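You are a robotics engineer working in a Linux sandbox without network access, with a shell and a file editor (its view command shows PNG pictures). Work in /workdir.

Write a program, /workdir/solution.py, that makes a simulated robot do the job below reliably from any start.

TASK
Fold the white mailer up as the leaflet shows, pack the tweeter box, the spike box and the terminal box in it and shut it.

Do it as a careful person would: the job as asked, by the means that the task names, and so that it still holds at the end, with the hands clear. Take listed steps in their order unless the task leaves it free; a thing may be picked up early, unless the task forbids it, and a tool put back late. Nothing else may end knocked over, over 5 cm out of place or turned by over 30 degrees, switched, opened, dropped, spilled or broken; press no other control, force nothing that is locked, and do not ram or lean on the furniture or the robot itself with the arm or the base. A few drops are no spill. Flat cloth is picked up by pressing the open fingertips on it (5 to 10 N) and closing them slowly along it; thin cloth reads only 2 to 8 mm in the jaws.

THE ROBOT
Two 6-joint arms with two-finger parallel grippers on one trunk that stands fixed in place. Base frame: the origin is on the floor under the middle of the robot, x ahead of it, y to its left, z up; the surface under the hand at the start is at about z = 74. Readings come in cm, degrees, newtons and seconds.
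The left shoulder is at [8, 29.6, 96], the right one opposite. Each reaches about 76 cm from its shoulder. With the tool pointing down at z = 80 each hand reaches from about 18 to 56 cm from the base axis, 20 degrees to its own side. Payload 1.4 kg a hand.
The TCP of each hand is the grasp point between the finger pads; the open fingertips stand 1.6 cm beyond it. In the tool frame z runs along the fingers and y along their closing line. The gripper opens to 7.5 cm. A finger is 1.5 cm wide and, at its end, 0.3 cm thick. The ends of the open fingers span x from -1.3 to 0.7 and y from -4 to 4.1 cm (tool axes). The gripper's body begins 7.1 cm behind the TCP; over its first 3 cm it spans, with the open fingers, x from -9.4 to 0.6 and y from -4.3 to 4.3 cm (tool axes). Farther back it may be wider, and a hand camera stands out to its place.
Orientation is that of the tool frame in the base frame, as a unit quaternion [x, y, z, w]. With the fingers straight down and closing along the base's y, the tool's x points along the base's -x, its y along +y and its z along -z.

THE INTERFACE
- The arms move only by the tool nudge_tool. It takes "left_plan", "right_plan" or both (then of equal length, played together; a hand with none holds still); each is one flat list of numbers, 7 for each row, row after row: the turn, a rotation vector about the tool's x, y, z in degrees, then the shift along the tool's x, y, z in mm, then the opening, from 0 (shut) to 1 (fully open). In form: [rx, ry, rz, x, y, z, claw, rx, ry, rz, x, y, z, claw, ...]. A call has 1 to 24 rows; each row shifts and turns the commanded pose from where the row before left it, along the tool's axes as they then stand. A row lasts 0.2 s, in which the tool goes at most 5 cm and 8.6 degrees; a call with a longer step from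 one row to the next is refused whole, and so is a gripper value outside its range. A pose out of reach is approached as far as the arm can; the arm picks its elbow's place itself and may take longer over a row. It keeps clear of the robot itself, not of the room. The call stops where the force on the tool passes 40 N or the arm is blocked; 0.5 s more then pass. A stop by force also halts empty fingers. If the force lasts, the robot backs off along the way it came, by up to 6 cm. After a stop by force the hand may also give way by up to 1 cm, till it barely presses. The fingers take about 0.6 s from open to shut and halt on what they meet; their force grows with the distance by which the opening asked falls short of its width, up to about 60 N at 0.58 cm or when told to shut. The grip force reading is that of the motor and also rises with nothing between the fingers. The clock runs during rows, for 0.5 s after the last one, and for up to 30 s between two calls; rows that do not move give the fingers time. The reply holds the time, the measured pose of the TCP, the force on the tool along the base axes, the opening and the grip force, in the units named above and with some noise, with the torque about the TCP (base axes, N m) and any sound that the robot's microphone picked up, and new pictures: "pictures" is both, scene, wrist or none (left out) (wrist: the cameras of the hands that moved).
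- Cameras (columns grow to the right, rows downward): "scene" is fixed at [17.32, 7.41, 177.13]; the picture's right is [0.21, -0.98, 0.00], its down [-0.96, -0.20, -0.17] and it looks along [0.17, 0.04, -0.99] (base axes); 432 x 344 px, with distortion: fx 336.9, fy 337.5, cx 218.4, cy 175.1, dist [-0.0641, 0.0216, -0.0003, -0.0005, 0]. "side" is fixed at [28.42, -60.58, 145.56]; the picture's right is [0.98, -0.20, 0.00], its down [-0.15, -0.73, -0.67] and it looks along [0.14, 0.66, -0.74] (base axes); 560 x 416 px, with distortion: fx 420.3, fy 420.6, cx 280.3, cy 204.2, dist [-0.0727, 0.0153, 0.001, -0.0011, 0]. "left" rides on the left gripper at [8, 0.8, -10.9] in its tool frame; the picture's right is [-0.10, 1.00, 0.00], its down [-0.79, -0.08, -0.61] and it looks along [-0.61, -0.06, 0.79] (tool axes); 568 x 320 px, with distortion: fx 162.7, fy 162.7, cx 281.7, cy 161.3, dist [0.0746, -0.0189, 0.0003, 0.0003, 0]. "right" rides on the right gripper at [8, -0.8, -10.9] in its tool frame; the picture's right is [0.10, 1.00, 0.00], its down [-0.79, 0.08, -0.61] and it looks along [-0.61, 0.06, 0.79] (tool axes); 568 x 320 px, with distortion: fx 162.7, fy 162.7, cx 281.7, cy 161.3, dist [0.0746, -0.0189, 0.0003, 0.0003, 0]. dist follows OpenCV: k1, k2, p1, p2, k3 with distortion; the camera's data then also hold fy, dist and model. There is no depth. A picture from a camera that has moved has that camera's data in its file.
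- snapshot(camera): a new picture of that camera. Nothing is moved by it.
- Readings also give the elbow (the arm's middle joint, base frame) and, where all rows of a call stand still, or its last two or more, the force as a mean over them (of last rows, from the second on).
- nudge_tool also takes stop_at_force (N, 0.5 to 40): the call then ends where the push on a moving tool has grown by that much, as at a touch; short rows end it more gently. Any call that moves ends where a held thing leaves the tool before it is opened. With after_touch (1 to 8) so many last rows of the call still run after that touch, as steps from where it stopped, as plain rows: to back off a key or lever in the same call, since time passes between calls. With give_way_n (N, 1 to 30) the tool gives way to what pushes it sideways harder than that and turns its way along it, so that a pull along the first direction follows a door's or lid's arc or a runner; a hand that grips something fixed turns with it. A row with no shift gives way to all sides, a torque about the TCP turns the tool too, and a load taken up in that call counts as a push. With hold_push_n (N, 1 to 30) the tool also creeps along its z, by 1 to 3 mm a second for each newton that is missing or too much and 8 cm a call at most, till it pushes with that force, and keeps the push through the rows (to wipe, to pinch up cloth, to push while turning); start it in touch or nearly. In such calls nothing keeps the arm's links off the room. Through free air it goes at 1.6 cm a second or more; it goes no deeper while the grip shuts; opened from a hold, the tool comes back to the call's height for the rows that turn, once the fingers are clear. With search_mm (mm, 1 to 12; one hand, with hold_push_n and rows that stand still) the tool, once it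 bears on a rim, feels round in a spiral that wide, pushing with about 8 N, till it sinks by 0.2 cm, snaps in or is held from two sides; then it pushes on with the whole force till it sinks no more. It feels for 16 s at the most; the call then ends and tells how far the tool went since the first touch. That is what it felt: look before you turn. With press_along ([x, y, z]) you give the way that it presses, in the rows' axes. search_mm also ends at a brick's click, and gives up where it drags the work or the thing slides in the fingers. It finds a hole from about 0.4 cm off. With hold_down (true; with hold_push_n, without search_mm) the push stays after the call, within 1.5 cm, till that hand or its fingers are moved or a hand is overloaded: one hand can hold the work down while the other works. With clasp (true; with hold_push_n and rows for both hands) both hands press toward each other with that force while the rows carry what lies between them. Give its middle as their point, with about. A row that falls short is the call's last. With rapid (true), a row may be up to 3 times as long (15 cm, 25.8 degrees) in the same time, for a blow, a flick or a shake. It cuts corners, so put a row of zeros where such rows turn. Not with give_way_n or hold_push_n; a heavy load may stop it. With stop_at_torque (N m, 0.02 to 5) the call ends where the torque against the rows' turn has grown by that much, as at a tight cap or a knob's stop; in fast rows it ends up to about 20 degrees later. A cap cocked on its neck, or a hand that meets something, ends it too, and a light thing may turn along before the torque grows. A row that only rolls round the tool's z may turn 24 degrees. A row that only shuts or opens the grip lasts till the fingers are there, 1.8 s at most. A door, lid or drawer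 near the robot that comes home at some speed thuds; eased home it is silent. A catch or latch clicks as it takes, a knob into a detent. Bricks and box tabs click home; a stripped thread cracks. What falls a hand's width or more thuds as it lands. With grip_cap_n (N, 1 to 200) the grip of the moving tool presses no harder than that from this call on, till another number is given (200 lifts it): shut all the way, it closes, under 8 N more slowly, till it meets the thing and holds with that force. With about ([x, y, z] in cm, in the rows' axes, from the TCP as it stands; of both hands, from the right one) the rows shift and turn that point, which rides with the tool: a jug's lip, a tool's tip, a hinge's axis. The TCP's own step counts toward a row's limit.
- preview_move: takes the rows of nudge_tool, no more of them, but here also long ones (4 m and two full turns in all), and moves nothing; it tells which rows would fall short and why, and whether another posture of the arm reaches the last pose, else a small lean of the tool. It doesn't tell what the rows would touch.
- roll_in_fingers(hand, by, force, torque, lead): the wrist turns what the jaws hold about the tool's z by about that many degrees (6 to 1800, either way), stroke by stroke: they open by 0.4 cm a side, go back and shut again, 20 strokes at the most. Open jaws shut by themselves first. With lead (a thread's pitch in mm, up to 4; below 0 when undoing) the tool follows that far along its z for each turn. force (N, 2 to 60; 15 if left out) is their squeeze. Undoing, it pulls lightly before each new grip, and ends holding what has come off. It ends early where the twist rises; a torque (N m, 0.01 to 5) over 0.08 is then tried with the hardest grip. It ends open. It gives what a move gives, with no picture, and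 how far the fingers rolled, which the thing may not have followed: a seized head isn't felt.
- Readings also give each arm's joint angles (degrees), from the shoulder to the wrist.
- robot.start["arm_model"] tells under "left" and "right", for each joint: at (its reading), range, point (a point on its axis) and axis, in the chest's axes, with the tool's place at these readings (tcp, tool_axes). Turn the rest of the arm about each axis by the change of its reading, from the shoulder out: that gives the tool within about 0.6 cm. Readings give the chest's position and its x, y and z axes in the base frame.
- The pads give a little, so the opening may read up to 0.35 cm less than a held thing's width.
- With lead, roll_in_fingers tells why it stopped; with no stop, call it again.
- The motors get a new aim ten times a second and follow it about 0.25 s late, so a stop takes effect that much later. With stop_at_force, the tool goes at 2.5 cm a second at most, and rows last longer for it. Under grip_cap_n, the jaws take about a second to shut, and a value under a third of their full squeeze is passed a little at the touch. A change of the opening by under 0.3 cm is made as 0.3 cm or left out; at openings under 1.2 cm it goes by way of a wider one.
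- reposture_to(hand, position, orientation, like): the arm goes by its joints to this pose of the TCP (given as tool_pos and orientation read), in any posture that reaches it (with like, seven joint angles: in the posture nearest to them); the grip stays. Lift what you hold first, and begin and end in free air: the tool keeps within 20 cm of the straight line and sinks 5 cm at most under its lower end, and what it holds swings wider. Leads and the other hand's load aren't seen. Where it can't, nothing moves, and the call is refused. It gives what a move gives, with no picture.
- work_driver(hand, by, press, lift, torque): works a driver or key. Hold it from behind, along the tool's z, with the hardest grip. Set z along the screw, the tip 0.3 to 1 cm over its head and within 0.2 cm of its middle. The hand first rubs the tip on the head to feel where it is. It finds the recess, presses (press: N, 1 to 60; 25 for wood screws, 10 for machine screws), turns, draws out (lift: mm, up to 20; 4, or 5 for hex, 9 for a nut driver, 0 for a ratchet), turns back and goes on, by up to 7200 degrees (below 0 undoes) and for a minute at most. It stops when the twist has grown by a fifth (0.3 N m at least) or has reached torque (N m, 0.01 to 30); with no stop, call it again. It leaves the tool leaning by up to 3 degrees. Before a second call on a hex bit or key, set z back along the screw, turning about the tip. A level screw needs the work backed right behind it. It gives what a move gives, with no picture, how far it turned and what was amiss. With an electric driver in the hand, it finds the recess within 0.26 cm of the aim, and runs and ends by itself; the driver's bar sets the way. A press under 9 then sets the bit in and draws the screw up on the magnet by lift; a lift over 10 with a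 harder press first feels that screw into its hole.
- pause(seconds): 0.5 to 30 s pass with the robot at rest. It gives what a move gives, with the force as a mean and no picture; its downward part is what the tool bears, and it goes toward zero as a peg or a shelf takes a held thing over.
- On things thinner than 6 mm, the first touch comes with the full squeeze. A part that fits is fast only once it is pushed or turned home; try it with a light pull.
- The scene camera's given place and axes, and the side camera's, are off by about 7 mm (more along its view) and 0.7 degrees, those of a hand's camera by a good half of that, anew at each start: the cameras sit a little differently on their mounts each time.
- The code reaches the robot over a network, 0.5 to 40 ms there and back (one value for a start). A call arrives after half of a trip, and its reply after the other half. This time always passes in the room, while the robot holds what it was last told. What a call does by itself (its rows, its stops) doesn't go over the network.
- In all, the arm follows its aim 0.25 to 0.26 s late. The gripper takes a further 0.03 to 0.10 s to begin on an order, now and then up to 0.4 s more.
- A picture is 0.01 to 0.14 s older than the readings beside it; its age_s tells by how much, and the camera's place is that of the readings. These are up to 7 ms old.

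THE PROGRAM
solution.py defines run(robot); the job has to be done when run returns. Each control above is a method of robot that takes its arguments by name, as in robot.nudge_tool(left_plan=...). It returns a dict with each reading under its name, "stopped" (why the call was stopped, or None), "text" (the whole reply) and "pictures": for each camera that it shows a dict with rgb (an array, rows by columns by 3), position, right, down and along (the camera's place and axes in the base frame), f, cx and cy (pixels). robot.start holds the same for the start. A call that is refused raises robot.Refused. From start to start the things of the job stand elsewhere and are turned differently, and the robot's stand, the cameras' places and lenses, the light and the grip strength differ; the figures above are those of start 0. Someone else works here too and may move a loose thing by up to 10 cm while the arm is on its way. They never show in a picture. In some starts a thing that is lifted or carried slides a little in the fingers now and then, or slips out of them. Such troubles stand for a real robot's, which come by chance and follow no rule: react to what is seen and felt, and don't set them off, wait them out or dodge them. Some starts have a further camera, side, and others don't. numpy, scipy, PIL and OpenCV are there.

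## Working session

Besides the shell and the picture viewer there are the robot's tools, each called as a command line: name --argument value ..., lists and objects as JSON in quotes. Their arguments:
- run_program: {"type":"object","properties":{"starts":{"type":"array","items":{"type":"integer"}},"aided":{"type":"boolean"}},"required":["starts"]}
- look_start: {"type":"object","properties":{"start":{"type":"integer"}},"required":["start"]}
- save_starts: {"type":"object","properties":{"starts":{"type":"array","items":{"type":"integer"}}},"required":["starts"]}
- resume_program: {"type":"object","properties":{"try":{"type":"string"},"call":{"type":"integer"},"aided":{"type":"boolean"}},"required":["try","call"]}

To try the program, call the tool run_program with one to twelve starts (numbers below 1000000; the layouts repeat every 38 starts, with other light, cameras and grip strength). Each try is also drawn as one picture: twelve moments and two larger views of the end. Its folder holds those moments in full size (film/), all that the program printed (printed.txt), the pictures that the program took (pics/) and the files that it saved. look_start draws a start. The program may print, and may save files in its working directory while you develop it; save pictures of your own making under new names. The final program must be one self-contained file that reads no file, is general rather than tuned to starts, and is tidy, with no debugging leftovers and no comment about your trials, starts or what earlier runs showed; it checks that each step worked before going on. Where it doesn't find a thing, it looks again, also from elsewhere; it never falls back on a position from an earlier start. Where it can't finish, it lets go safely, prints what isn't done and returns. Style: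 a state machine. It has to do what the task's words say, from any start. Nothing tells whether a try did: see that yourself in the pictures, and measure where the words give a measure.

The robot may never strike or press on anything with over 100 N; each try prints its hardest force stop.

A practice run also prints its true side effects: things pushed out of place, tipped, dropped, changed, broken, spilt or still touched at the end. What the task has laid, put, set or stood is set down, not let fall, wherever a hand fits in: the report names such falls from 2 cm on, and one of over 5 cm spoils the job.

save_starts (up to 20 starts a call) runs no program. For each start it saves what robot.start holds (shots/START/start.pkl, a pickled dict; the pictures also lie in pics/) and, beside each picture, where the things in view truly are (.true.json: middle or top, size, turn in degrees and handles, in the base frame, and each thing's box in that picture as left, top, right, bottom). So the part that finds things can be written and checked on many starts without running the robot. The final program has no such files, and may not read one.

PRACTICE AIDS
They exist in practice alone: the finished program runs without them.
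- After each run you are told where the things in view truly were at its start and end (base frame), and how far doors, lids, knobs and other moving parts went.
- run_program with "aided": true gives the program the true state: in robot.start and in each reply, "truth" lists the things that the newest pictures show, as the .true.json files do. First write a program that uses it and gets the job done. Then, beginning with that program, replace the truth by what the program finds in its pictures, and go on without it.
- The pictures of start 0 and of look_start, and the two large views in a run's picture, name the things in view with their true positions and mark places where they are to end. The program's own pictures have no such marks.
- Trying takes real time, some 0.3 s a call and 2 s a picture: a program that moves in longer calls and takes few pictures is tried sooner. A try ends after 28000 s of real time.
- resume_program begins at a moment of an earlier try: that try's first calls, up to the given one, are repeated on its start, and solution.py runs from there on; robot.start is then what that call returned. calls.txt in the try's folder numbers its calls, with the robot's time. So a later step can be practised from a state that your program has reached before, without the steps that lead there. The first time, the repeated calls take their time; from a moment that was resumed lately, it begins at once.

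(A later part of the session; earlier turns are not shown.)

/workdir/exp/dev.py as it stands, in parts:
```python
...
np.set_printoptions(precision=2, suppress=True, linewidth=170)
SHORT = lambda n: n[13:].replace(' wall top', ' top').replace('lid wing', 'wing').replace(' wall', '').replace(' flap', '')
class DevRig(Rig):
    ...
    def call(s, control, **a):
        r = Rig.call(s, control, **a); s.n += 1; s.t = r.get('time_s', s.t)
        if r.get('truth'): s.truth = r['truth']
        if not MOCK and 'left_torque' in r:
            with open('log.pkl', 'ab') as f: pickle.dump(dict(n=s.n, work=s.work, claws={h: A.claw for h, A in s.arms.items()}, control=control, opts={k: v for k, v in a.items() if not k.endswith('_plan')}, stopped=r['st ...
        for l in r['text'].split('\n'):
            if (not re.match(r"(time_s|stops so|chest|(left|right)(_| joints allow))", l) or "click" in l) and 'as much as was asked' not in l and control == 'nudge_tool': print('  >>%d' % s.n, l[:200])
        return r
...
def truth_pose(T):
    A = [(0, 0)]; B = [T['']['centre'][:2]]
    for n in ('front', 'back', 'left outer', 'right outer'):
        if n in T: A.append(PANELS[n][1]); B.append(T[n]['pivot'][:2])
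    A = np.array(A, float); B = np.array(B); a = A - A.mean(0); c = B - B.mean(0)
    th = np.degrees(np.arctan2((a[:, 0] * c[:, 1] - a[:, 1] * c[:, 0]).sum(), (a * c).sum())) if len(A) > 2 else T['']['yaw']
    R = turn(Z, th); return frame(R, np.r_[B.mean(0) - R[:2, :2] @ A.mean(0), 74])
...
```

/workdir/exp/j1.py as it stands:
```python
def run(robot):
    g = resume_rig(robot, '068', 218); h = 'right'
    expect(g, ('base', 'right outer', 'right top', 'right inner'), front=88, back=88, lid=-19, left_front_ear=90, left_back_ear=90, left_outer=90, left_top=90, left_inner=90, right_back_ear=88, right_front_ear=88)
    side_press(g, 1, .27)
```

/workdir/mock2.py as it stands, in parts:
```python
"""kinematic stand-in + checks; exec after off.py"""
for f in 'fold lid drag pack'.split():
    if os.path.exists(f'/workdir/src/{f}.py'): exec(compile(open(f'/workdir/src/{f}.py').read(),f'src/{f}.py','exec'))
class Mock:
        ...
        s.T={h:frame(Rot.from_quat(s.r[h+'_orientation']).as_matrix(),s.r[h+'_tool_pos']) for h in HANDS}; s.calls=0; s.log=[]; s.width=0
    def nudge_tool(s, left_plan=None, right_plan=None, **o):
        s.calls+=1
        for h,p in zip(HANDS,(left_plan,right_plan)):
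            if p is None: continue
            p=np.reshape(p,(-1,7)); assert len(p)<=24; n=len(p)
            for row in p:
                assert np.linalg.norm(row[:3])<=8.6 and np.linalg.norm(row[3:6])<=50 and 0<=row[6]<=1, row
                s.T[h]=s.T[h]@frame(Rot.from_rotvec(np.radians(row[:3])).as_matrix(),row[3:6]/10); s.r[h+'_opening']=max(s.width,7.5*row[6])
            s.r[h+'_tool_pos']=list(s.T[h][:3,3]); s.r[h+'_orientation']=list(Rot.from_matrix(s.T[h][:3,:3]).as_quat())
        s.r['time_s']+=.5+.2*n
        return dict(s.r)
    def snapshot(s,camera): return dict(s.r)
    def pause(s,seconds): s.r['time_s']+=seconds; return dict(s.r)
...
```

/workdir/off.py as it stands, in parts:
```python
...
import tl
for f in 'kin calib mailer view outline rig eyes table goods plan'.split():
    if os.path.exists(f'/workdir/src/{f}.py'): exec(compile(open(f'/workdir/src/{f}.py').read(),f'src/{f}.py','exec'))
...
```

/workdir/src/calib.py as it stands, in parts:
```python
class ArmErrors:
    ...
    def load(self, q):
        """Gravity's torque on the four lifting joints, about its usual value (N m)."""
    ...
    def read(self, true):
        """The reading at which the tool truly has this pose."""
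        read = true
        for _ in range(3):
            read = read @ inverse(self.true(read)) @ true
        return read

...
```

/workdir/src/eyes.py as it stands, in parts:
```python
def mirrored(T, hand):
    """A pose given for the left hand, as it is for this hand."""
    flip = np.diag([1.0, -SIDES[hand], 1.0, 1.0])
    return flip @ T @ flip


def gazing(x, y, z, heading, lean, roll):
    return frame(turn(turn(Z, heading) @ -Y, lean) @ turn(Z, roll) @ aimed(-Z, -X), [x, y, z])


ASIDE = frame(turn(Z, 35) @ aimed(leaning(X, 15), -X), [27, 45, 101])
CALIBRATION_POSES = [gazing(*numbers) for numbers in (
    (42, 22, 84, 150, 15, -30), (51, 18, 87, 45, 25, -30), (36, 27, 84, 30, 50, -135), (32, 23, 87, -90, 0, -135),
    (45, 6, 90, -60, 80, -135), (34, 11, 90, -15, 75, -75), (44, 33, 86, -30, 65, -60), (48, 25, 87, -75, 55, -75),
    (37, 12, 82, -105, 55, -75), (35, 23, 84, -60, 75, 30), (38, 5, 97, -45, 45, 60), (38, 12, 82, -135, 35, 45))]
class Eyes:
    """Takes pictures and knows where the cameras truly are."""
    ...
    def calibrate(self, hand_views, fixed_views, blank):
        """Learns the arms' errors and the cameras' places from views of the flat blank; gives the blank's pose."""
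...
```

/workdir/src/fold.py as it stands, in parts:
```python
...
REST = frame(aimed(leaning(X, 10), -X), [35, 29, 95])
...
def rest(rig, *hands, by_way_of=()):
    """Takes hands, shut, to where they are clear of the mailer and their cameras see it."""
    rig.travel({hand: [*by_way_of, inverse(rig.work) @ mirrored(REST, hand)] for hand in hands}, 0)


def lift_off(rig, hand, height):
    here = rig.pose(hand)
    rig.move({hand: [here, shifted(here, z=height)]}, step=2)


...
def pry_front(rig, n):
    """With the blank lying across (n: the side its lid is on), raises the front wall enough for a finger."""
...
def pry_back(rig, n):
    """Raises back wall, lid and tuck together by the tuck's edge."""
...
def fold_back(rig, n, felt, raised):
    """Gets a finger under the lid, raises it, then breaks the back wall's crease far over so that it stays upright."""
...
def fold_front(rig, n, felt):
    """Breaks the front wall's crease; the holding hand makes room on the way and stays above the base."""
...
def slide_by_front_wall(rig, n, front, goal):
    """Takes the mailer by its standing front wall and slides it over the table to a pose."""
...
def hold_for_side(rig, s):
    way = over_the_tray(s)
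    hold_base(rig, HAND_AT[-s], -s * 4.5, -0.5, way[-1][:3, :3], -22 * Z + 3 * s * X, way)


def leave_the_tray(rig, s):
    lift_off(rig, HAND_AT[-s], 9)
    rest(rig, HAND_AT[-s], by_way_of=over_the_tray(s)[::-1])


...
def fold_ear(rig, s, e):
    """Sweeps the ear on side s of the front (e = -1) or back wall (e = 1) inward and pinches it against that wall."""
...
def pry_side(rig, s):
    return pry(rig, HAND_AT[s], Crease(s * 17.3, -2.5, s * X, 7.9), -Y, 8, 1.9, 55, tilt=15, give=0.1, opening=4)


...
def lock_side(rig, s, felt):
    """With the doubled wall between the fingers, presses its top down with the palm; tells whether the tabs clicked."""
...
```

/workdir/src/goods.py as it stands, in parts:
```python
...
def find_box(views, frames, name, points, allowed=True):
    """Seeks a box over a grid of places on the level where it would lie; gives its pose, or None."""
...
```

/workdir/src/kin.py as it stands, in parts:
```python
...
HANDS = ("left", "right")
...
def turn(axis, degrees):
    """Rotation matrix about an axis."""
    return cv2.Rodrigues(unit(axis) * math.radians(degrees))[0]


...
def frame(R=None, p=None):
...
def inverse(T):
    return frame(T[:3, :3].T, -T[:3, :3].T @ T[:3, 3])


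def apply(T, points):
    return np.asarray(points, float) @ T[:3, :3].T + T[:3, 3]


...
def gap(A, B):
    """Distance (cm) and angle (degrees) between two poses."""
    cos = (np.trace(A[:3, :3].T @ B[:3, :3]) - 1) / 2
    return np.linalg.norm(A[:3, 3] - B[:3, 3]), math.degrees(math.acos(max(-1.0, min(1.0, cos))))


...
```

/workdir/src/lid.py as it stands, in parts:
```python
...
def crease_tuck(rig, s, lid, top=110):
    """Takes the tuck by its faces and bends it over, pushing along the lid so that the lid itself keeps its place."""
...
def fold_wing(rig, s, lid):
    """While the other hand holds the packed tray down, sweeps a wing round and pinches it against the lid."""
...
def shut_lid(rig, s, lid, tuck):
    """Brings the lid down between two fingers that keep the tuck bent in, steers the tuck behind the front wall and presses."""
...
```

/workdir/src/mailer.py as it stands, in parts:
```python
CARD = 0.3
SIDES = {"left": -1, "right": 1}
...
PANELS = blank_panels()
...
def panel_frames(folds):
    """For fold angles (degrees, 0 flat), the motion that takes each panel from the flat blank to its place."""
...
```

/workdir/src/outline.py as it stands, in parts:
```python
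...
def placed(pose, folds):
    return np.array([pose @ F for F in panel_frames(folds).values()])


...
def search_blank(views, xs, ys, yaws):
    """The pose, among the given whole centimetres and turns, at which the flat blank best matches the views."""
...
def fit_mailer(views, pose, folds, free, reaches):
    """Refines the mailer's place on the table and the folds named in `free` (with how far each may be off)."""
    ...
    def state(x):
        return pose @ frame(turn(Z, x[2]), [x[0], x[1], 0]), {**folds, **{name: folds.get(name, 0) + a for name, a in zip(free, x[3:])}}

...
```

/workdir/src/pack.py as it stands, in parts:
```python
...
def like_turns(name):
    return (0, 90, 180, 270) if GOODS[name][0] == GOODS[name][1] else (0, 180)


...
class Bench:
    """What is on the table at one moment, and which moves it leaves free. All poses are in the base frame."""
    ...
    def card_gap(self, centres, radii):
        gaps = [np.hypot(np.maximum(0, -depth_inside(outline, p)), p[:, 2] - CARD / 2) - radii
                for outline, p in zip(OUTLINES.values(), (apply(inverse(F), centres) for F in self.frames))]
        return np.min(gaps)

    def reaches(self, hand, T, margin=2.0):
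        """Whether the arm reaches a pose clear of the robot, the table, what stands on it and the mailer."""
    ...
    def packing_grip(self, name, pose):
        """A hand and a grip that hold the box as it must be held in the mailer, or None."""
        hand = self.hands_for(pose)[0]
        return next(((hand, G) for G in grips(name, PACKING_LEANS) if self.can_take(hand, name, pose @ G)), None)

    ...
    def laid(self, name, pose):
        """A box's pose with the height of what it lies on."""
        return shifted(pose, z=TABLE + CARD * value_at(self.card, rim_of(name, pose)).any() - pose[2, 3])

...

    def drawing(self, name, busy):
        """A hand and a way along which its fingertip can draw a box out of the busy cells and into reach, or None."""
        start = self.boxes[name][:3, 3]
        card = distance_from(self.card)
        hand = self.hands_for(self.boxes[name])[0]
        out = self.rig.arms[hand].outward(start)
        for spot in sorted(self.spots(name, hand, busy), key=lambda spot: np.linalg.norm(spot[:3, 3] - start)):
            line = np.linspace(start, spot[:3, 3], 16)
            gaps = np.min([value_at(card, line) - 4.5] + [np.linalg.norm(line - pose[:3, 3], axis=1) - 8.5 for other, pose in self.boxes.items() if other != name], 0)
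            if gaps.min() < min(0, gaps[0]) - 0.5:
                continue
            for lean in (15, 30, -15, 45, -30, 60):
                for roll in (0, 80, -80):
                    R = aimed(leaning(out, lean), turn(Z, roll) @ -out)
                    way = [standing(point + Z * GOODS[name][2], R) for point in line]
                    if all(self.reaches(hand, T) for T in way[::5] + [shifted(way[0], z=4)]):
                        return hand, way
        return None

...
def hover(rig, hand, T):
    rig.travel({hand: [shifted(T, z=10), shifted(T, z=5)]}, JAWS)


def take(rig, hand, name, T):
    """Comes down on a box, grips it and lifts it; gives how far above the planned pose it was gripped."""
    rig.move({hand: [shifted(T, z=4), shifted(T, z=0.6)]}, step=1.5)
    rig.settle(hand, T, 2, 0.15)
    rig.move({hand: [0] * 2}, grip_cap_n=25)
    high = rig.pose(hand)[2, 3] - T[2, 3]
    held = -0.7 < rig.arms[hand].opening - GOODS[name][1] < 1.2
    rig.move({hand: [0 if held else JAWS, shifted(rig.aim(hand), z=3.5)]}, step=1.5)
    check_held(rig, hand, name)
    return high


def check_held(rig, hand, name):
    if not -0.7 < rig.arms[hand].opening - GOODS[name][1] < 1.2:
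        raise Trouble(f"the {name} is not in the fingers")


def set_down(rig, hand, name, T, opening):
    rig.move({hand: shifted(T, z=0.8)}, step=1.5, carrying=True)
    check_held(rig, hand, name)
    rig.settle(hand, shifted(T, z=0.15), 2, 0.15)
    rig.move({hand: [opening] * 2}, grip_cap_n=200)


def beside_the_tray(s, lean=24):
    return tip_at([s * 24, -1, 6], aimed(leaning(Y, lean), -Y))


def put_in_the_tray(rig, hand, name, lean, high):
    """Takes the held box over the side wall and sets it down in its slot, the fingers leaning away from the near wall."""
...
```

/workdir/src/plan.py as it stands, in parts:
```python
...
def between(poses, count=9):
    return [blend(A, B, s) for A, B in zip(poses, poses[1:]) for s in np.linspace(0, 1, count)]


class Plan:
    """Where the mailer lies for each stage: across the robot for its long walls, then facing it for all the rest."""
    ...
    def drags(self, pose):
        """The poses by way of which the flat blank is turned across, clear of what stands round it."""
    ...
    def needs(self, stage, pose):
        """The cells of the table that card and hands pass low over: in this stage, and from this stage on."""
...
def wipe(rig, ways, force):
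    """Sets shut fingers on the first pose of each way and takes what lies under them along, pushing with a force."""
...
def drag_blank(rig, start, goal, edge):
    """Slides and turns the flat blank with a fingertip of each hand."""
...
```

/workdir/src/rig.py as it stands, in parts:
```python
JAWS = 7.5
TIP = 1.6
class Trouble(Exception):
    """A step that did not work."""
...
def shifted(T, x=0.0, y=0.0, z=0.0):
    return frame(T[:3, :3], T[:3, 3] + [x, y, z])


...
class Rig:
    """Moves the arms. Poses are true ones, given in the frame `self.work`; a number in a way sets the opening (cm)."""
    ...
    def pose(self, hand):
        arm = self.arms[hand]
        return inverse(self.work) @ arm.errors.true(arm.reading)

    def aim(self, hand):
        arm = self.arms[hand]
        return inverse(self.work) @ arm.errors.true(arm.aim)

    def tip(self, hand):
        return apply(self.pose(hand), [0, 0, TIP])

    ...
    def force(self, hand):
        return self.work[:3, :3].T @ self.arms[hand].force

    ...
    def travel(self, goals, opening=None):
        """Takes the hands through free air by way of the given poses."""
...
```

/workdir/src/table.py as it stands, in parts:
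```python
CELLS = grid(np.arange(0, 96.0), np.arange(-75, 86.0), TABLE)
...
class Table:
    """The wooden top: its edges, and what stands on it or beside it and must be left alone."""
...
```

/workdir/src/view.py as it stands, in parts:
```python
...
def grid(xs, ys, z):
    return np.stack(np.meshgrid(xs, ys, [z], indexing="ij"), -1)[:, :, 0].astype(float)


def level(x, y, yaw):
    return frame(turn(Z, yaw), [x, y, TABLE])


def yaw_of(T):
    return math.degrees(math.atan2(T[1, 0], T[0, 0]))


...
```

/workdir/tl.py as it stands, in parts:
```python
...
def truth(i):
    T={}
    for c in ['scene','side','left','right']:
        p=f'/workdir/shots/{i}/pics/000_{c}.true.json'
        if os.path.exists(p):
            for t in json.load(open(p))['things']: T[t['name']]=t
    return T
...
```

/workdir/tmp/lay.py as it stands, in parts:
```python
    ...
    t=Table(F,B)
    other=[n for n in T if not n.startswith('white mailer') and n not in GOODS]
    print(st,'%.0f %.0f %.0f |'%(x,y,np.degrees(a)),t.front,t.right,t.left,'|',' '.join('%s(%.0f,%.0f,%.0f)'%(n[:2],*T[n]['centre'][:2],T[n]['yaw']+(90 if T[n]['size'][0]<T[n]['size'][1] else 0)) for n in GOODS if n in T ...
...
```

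```bash
cd /workdir; cat > src/job.py <<'E'


WALLS = {-1: "front", 1: "back"}
TRAY = grid(np.arange(-9, 9.1, 0.5), np.arange(-5.5, 5.6, 0.5), CARD)
LOOKOUTS = [ASIDE, gazing(40, 36, 98, 0, 0, 0), gazing(33, 20, 103, 20, 20, 0), gazing(26, 48, 95, -120, 20, 60)]


class GiveUp(Exception):
    """The job cannot be finished."""


class Job:
    """A state machine: after each step the cameras look again, and what they show decides the next state."""

    def __init__(self, robot):
        self.rig = Rig(robot)
        self.eyes = Eyes(self.rig)
        self.plan, self.pose, self.views = None, None, []
        self.folds = dict.fromkeys(PANELS, 0.0)
        self.loose = {}
        self.boxes, self.packed, self.held = {}, {}, None
        self.felt, self.locked = Counter(), set()
        self.tries = Counter()

    def run(self):
        while state := self.next_state():
            name, *arguments = state
            key = (name, *(a for a in arguments if isinstance(a, (str, int))))
            self.tries[key] += 1
            if self.tries[key] > 6:
                raise GiveUp(f"{name.replace('_', ' ')} failed again and again")
            self.enter(name, arguments)

    def enter(self, name, arguments):
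        try:
            getattr(self, name)(*arguments)
        except (Trouble, self.rig.robot.Refused) as trouble:
            print(f"{name.replace('_', ' ')}: {trouble}")
            self.recover()
        if self.plan:
            self.look()

    def next_state(self):
        folds = self.folds
        if not self.plan:
            return ("survey",)
        if min(folds["front"], folds["back"]) < 72 and not self.locked:
            if max(folds["front"], folds["back"]) < 60 and not self.lies_at(self.plan.across, 2.5, 6):
                return self.clearing("turning") or ("turn_blank",)
            return self.clearing("walls") or (("raise_front",) if folds["front"] < 10 else ("raise_back",) if self.tuck_height() < 1.6
                                              else ("stand_back",) if folds["back"] < 72 else ("stand_front",))
        if not self.locked and not self.lies_at(self.plan.facing, 1.8, 4):
            return self.clearing("sliding") or ("slide",)
        for side in (s for s in HANDS[::-1] if s not in self.locked):
            if min(folds[f"{side} {wall} ear"] for wall in WALLS.values()) < 65:
                return self.clearing("sides") or ("turn_ears", side)
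        for side in (s for s in HANDS[::-1] if s not in self.locked):
            return self.clearing("sides") or ("roll_side", side)
        for name in (n for n in GOODS if n not in self.packed):
            return ("seek", name) if name not in self.boxes else self.clearing("packing") or ("pack", name)
        if folds["lid"] > 84:
            return None
        if folds["tuck"] < 45:
            return ("bend_tuck",)
        for side in HANDS:
            if folds[f"{side} wing"] < 85:
                return ("turn_wing", side)
        return ("shut",)

    # What is known of the table

    def lies_at(self, goal, distance, angle):
        return (np.array(gap(self.pose, goal)) < (distance, angle)).all()

    def tuck_height(self):
        return apply(panel_frames(self.folds)["tuck"], [0, 31.3, 0])[2]

    def bench(self):
        return Bench(self.rig, self.plan.table, placed(self.pose, self.folds), self.boxes)

    def clearing(self, stage):
        bench, (now, later) = self.bench(), self.plan.needs(stage, self.pose)
        for name in self.boxes:
            move = self.tries["park", name] + self.tries["draw", name] < 6 and bench.clearing(name, now, later, stage == "packing")
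            if move:
                return move[0], name, move[1:]
        return None

    def look(self):
        self.views = self.eyes.look(*self.eyes.fixed, *HANDS)
        self.follow_mailer()
        self.rig.work, self.loose = self.pose, {}
        self.follow_boxes(self.views)

    def follow_mailer(self):
        self.pose, self.folds = track_mailer(self.views, self.pose, self.folds, self.loose)

    def follow_boxes(self, views):
        bench, table = self.bench(), self.plan.table
        for name in GOODS:
            found = name not in self.packed and find_box(views, bench.frames, name, CELLS, (table.inside > 0) & (table.room > 0))
            if np.ndim(found):
                self.boxes[name] = bench.laid(name, found)

    def sight_box(self, hand, name):
        """From above a box, looks until it lies still; gives its pose, turned as near as may be to the known one."""
        known, last = self.boxes[name], None
        for _ in range(5):
            around = known[:3, 3] + grid(np.arange(-12, 12.1, 0.75), np.arange(-12, 12.1, 0.75), 0)
            found = find_box(self.eyes.look(hand), placed(self.pose, self.folds), name, around)
            if found is None:
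                del self.boxes[name]
                raise Trouble(f"the {name} is not where it was")
            found = min((found @ frame(turn(Z, a)) for a in like_turns(name)), key=lambda pose: gap(pose, known)[1])
            if last is not None and gap(found, last)[0] < 0.35:
                self.boxes[name] = found
                if gap(found, known)[0] < 2 and gap(found, known)[1] < 12:
                    return found
                break
            last = found
        raise Trouble(f"the {name} has moved")

    def recover(self):
        """Sets down what is held, lets go, and takes both hands up and out of the way."""
        rig = self.rig
        rig.work = np.eye(4)
        try:
            if self.held and holds(rig, *self.held[:2]):
                hand, name, T = self.held
                rig.travel({hand: [shifted(rig.pose(hand), z=3), shifted(T, z=10), shifted(T, z=3)]})
                set_down(rig, hand, name, T, JAWS)
            self.held = None
            for hand, arm in rig.arms.items():
                here = rig.pose(hand)
                if here[2, 3] < REST[2, 3] - 3:
                    rig.move({hand: [here, arm.opening + 1.5, shifted(here, z=min(12, REST[2, 3] - here[2, 3]))]}, step=2, grip_cap_n=200)
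            rest(rig, *HANDS)
        except (Trouble, rig.robot.Refused) as trouble:
            print(f"letting go: {trouble}")

    # The states

    def survey(self):
        rig, eyes = self.rig, self.eyes
        rig.travel({hand: mirrored(ASIDE, hand) for hand in HANDS}, 0)
        fixed, close = eyes.look(*eyes.fixed), []
        blank = search_blank(fixed, (15, 65), (-30, 35), np.arange(0, 360, 4))
        blank = fit_mailer(fixed[:1], blank, {}, {}, (8, 4, 3))[0]
        for T in CALIBRATION_POSES:
            rig.travel({hand: mirrored(T, hand) for hand in HANDS})
            close += eyes.look(*HANDS)
        rest(rig, *HANDS)
        self.pose = eyes.calibrate(close, fixed, blank)
        self.plan = Plan(Table(fixed + close, self.pose), self.pose)
        self.follow_boxes(fixed + close)

    def seek(self, name):
        for T in LOOKOUTS:
            self.rig.travel({hand: inverse(self.rig.work) @ mirrored(T, hand) for hand in HANDS})
            self.follow_boxes(self.eyes.look(*self.eyes.fixed, *HANDS))
            if name in self.boxes:
                break
        rest(self.rig, *HANDS)

    def pick_up(self, hand, name, grip):
        self.rig.work = np.eye(4)
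        hover(self.rig, hand, self.boxes[name] @ grip)
        T = self.sight_box(hand, name) @ grip
        self.held = hand, name, T
        return take(self.rig, hand, name, T)

    def park(self, name, move):
        hand, grip, put = move
        put = shifted(put, z=self.pick_up(hand, name, grip))
        self.rig.travel({hand: self.bench().carrying(hand, self.held[2], put)})
        set_down(self.rig, hand, name, put, JAWS)
        self.held, self.boxes[name] = None, put @ inverse(grip)
        lift_off(self.rig, hand, 6)
        rest(self.rig, hand)

    def draw(self, name, move):
        self.rig.work = np.eye(4)
        wipe(self.rig, dict([move]), 3)

    def turn_blank(self):
        start, self.pose = self.plan.drags(self.pose)[:2]
        self.loose = {"pose": 6}
        drag_blank(self.rig, start, self.pose, self.plan.table.front)

    def raise_front(self):
        self.loose = {"front": 20}
        self.felt["front"] = pry_front(self.rig, self.plan.n)

    def raise_back(self):
        self.loose = {"back": 10, "lid": 5}
        self.felt["back"] = pry_back(self.rig, self.plan.n)

    def stand_back(self):
        self.loose = {"back": 84, "lid": -19}
        fold_back(self.rig, self.plan.n, self.felt["back"], self.folds["back"] > 45)

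    def stand_front(self):
        self.loose = {"front": 85}
        fold_front(self.rig, self.plan.n, self.felt["front"])

    def slide(self):
        self.loose, self.pose = {"pose": 6}, self.plan.facing
        slide_by_front_wall(self.rig, self.plan.n, self.folds["front"], self.pose)

    def turn_ears(self, side):
        hold_for_side(self.rig, SIDES[side])
        for e, wall in WALLS.items():
            if self.folds[f"{side} {wall} ear"] < 65:
                self.loose[f"{side} {wall} ear"] = 85
                fold_ear(self.rig, SIDES[side], e)
        rest(self.rig, side)
        leave_the_tray(self.rig, SIDES[side])

    def roll_side(self, side):
        rig, s = self.rig, SIDES[side]
        hold_for_side(rig, s)
        if self.folds[f"{side} inner"] < 12:
            self.loose = {f"{side} inner": 25}
            self.felt[side] = pry_side(rig, s)
            rest(rig, side)
            self.look()
        if self.folds[f"{side} inner"] >= 12:
            self.loose = {f"{side} {part}": 90 for part in ("outer", "top", "inner")}
            roll_side(rig, s, self.felt[side])
            if lock_side(rig, s, self.felt[side]):
                self.locked.add(side)
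            rest(rig, side)
        leave_the_tray(rig, s)

    def pack(self, name):
        rig, choice = self.rig, self.bench().packing_grip(name, self.boxes[name])
        if not choice:
            raise Trouble(f"no hand can take the {name}")
        hand, grip = choice
        high, lean = self.pick_up(hand, name, grip), math.degrees(math.acos(-grip[2, 2]))
        rig.travel({hand: self.bench().carrying(hand, self.held[2], self.pose @ shifted(beside_the_tray(SIDES[hand], lean), z=-3))})
        rig.work = self.pose
        put_in_the_tray(rig, hand, name, lean, high)
        self.held, self.packed[name] = None, self.boxes.pop(name)

    def bend_tuck(self):
        self.loose = {"tuck": 57, "lid": -19}
        crease_tuck(self.rig, 1, self.folds["lid"])

    def turn_wing(self, side):
        self.loose = {f"{side} wing": 95, "lid": -14}
        fold_wing(self.rig, SIDES[side], self.folds["lid"])

    def shut(self):
        self.loose = {"lid": 90, "tuck": 88}
        shut_lid(self.rig, 1, self.folds["lid"], self.folds["tuck"])
E
python3 - <<'E'
s=open('/workdir/src/pack.py').read()
s=s.replace('''    held = -0.7 < rig.arms[hand].opening - GOODS[name][1] < 1.2
    rig.move({hand: [0 if held else JAWS, shifted''','''    rig.move({hand: [0 if holds(rig, hand, name) else JAWS, shifted''')
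s=s.replace('''def check_held(rig, hand, name):
    if not -0.7 < rig.arms[hand].opening - GOODS[name][1] < 1.2:
''','''def holds(rig, hand, name):
    return rig.arms[hand].claw == 0 and -0.7 < rig.arms[hand].opening - GOODS[name][1] < 1.2


def check_held(rig, hand, name):
    if not holds(rig, hand, name):
''')
s=s.replace('''    def drawing(''','''    def carrying(self, hand, start, goal):
        """The lowest way from above one pose to above another that keeps hand and box off the mailer."""
        for height in (3.5, 7, 11, 15):
            way = [shifted(start, z=height), shifted(goal, z=height)]
            if all(self.reaches(hand, T, -5) and self.card_gap(T[None, :3, 3] + 2 * Z, 4.5) > 0 for T in between(way)[1:-1]):
                return way + [shifted(goal, z=3)]
        return [shifted(start, z=7), mirrored(REST, hand), shifted(goal, z=7), shifted(goal, z=3)]

    def drawing(''')
open('/workdir/src/pack.py','w').write(s)
E
cat > exp/harness.py <<'E'


import pickle, os, sys, time, io, glob, traceback
np.set_printoptions(precision=2, suppress=True, linewidth=170)
SHORT = lambda n: n[13:].replace(' wall top', ' top').replace('lid wing', 'wing').replace(' wall', '').replace(' flap', '')
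TINY = lambda n: n.replace('left ', 'L').replace('right ', 'R').replace(' ear', 'E').replace('front', 'f').replace('back', 'b') if ' ' in n else n
def truth_pose(T):
    A = [(0, 0)]; B = [T['']['centre'][:2]]
    for n in ('front', 'back', 'left outer', 'right outer'):
        if n in T: A.append(PANELS[n][1]); B.append(T[n]['pivot'][:2])
    A = np.array(A, float); B = np.array(B); a = A - A.mean(0); c = B - B.mean(0)
    th = np.degrees(np.arctan2((a[:, 0] * c[:, 1] - a[:, 1] * c[:, 0]).sum(), (a * c).sum())) if len(A) > 2 else T['']['yaw']
    R = turn(Z, th); return frame(R, np.r_[B.mean(0) - R[:2, :2] @ A.mean(0), 74])
def xyz(T): return '(%.1f %.1f %.0f)' % (T[0, 3], T[1, 3], yaw_of(T))
class DevRig(Rig):
    n = 0; t = 0
    def call(s, control, **a):
        r = Rig.call(s, control, **a); s.n += 1; s.t = r.get('time_s', s.t)
        if control == 'snapshot':
            s.pics = getattr(s, 'pics', 0) + 1
            for t in r.get('truth') or (): s.truth[t['name']] = t
        if control == 'nudge_tool':
            for l in r['text'].split('\n'):
                if not re.match(r"(time_s|stops so|chest|(left|right)(_| joints allow))", l) or "click" in l: print('  >>%d' % s.n, l[:150])
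        with open('log.txt', 'a') as f:
            print(s.n, '%.1f' % s.t, control, {k: v for k, v in a.items() if not k.endswith('_plan')} or '', *('%s tip %s aim %s F %s g %.1f |' % (h[0], s.tip(h).round(1), apply(s.aim(h), [0, 0, TIP]).round(1), s.force(h).round(0), s.arms[h].opening) for h in HANDS if h + '_plan' in a), file=f)
        return r
class Pickler(pickle.Pickler):
    def persistent_id(s, o):
        if o is s.robot: return 'robot'
        if isinstance(o, type) and globals().get(o.__name__) is o and o.__module__ == Job.__module__: return o.__name__
class Unpickler(pickle.Unpickler):
    def persistent_load(s, i): return s.robot if i == 'robot' else globals()[i]
def packed_view(v): return {**v.__dict__, 'rgb': cv2.imencode('.png', (v.rgb - 4).astype(np.uint8))[1]}
class DevJob(Job):
    G = None; looks = 0; shown = {}
    def __init__(s, robot):
        Job.__init__(s, robot); s.rig.__class__ = DevRig; s.rig.truth = {}
    def enter(s, name, args):
        views, s.views = s.views, []
        for A in s.rig.arms.values(): A.errors.views = []
        with open('ck_%d.pkl' % s.rig.n, 'wb') as f: p = Pickler(f); p.robot = s.rig.robot; p.dump(s)
        s.views = views; s.state = name
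        print('#%d t=%.0f %s %s' % (s.rig.n, s.rig.t, name, ' '.join(a for a in args if isinstance(a, str))), args[1][0] + ' ' + xyz(args[1][2] @ inverse(args[1][1])) if name == 'park' else '', flush=True)
        if name in STOP_AT or s.rig.n > LAST_CALL: raise GiveUp('stop')
        Job.enter(s, name, args)
    def survey(s):
        Job.survey(s); t = s.plan.table; print('   table', t.front, t.right, t.left, 'n', s.plan.n, xyz(s.plan.across), xyz(s.pose), list(s.eyes.fixed))
    def look(s):
        s.rig.truth = {}; old = dict(s.boxes); Job.look(s); o = ''
        for n in GOODS:
            t = s.rig.truth.get(n)
            if t and s.G is not None:
                P = s.G @ level(*t['centre'][:2], t['yaw'])
                if n in s.packed:
                    if s.state == 'pack': o += ' %s in %s z%.1f' % (n[:2], xyz(inverse(s.pose) @ P), t['centre'][2] - 74)
                elif n not in s.boxes or gap(P, s.boxes[n])[0] > 1: o += ' %s MISSEEN %s true %s' % (n[:2], xyz(s.boxes[n]) if n in s.boxes else None, xyz(P))
            if n in s.boxes and (n not in old or gap(old[n], s.boxes[n])[0] > 1.2): o += ' %s now %s' % (n[:2], xyz(s.boxes[n]))
        if o: print('  ', o)
    def follow_mailer(s):
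        T = {SHORT(n): t for n, t in s.rig.truth.items() if n.startswith('white mailer')}; M = folds = None
        if '' in T:
            M = truth_pose(T)
            if s.G is None: s.G = s.pose @ inverse(M)
            M = s.G @ M; folds = {**getattr(s, 'true_folds', s.folds), **{n: t['now'] for n, t in T.items() if 'now' in t}}; s.true_folds = folds
        pickle.dump(dict(views=[packed_view(v) for v in s.views], pose=s.pose, folds=s.folds, loose=s.loose, state=s.state, M=M, true=folds, seen=list(T), locked=set(s.locked)), open('look_%03d.pkl' % s.rig.n, 'wb'))
        before = s.pose
        if TRUE_MAILER: s.pose, s.folds = M, folds
        else: Job.follow_mailer(s)
        new = {n: a for n, a in s.folds.items() if abs(a - s.shown.get(n, 0)) > 2.5}; s.shown = {**s.shown, **new}
        o = ' '.join('%s=%.0f' % (TINY(n), a) for n, a in new.items())
        if gap(before, s.pose)[0] > .3 or gap(before, s.pose)[1] > 1: o += ' moved ' + xyz(inverse(before) @ s.pose)
        if M is not None and not TRUE_MAILER:
            if gap(M, s.pose)[0] > .35 or gap(M, s.pose)[1] > 1.2: o += ' POSE ERR ' + xyz(inverse(M) @ s.pose)
            o += ''.join(' ERR %s %.0f/%.0f' % (TINY(n), s.folds[n], folds[n]) for n in s.loose if n in T and abs(s.folds[n] - folds[n]) > 6)
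        if o: print('    ', o)
def run(robot):
    t0 = time.time()
    if RESUME:
        with open(glob.glob('/workdir/runs/%s/ck_%d.pkl' % RESUME)[0], 'rb') as f: u = Unpickler(f); u.robot = robot; job = u.load()
        job.tries = Counter(); PREPARE(job)
    else: job = DevJob(robot)
    try: job.run(); print('DONE')
    except GiveUp as e: print('GIVE UP', e)
    print('t=%.0f real %.0f' % (job.rig.t, time.time() - t0))
TRUE_MAILER = True; RESUME = None; STOP_AT = (); LAST_CALL = 1200; PREPARE = lambda job: None
E
cat > dev.sh <<'E'
#!/bin/bash
# dev.sh ['python settings']
cd /workdir; (cd src; cat kin.py calib.py mailer.py view.py outline.py $(ls track.py 2>/dev/null) rig.py eyes.py table.py goods.py fold.py lid.py plan.py pack.py job.py; cat ../exp/harness.py; echo "$1") > solution.py; python3 -m py_compile solution.py; python3 -m pyflakes solution.py 2>/dev/null | head
E
chmod +x dev.sh; ./dev.sh; python3 --version
sed -i "s/'kin calib mailer view outline rig eyes table goods plan'/'kin calib mailer view outline track rig eyes table goods fold lid plan pack job'/" off.py; sed -i "s/'fold lid drag pack'/''/" mock2.py
```

```text
Python 3.13.15
```

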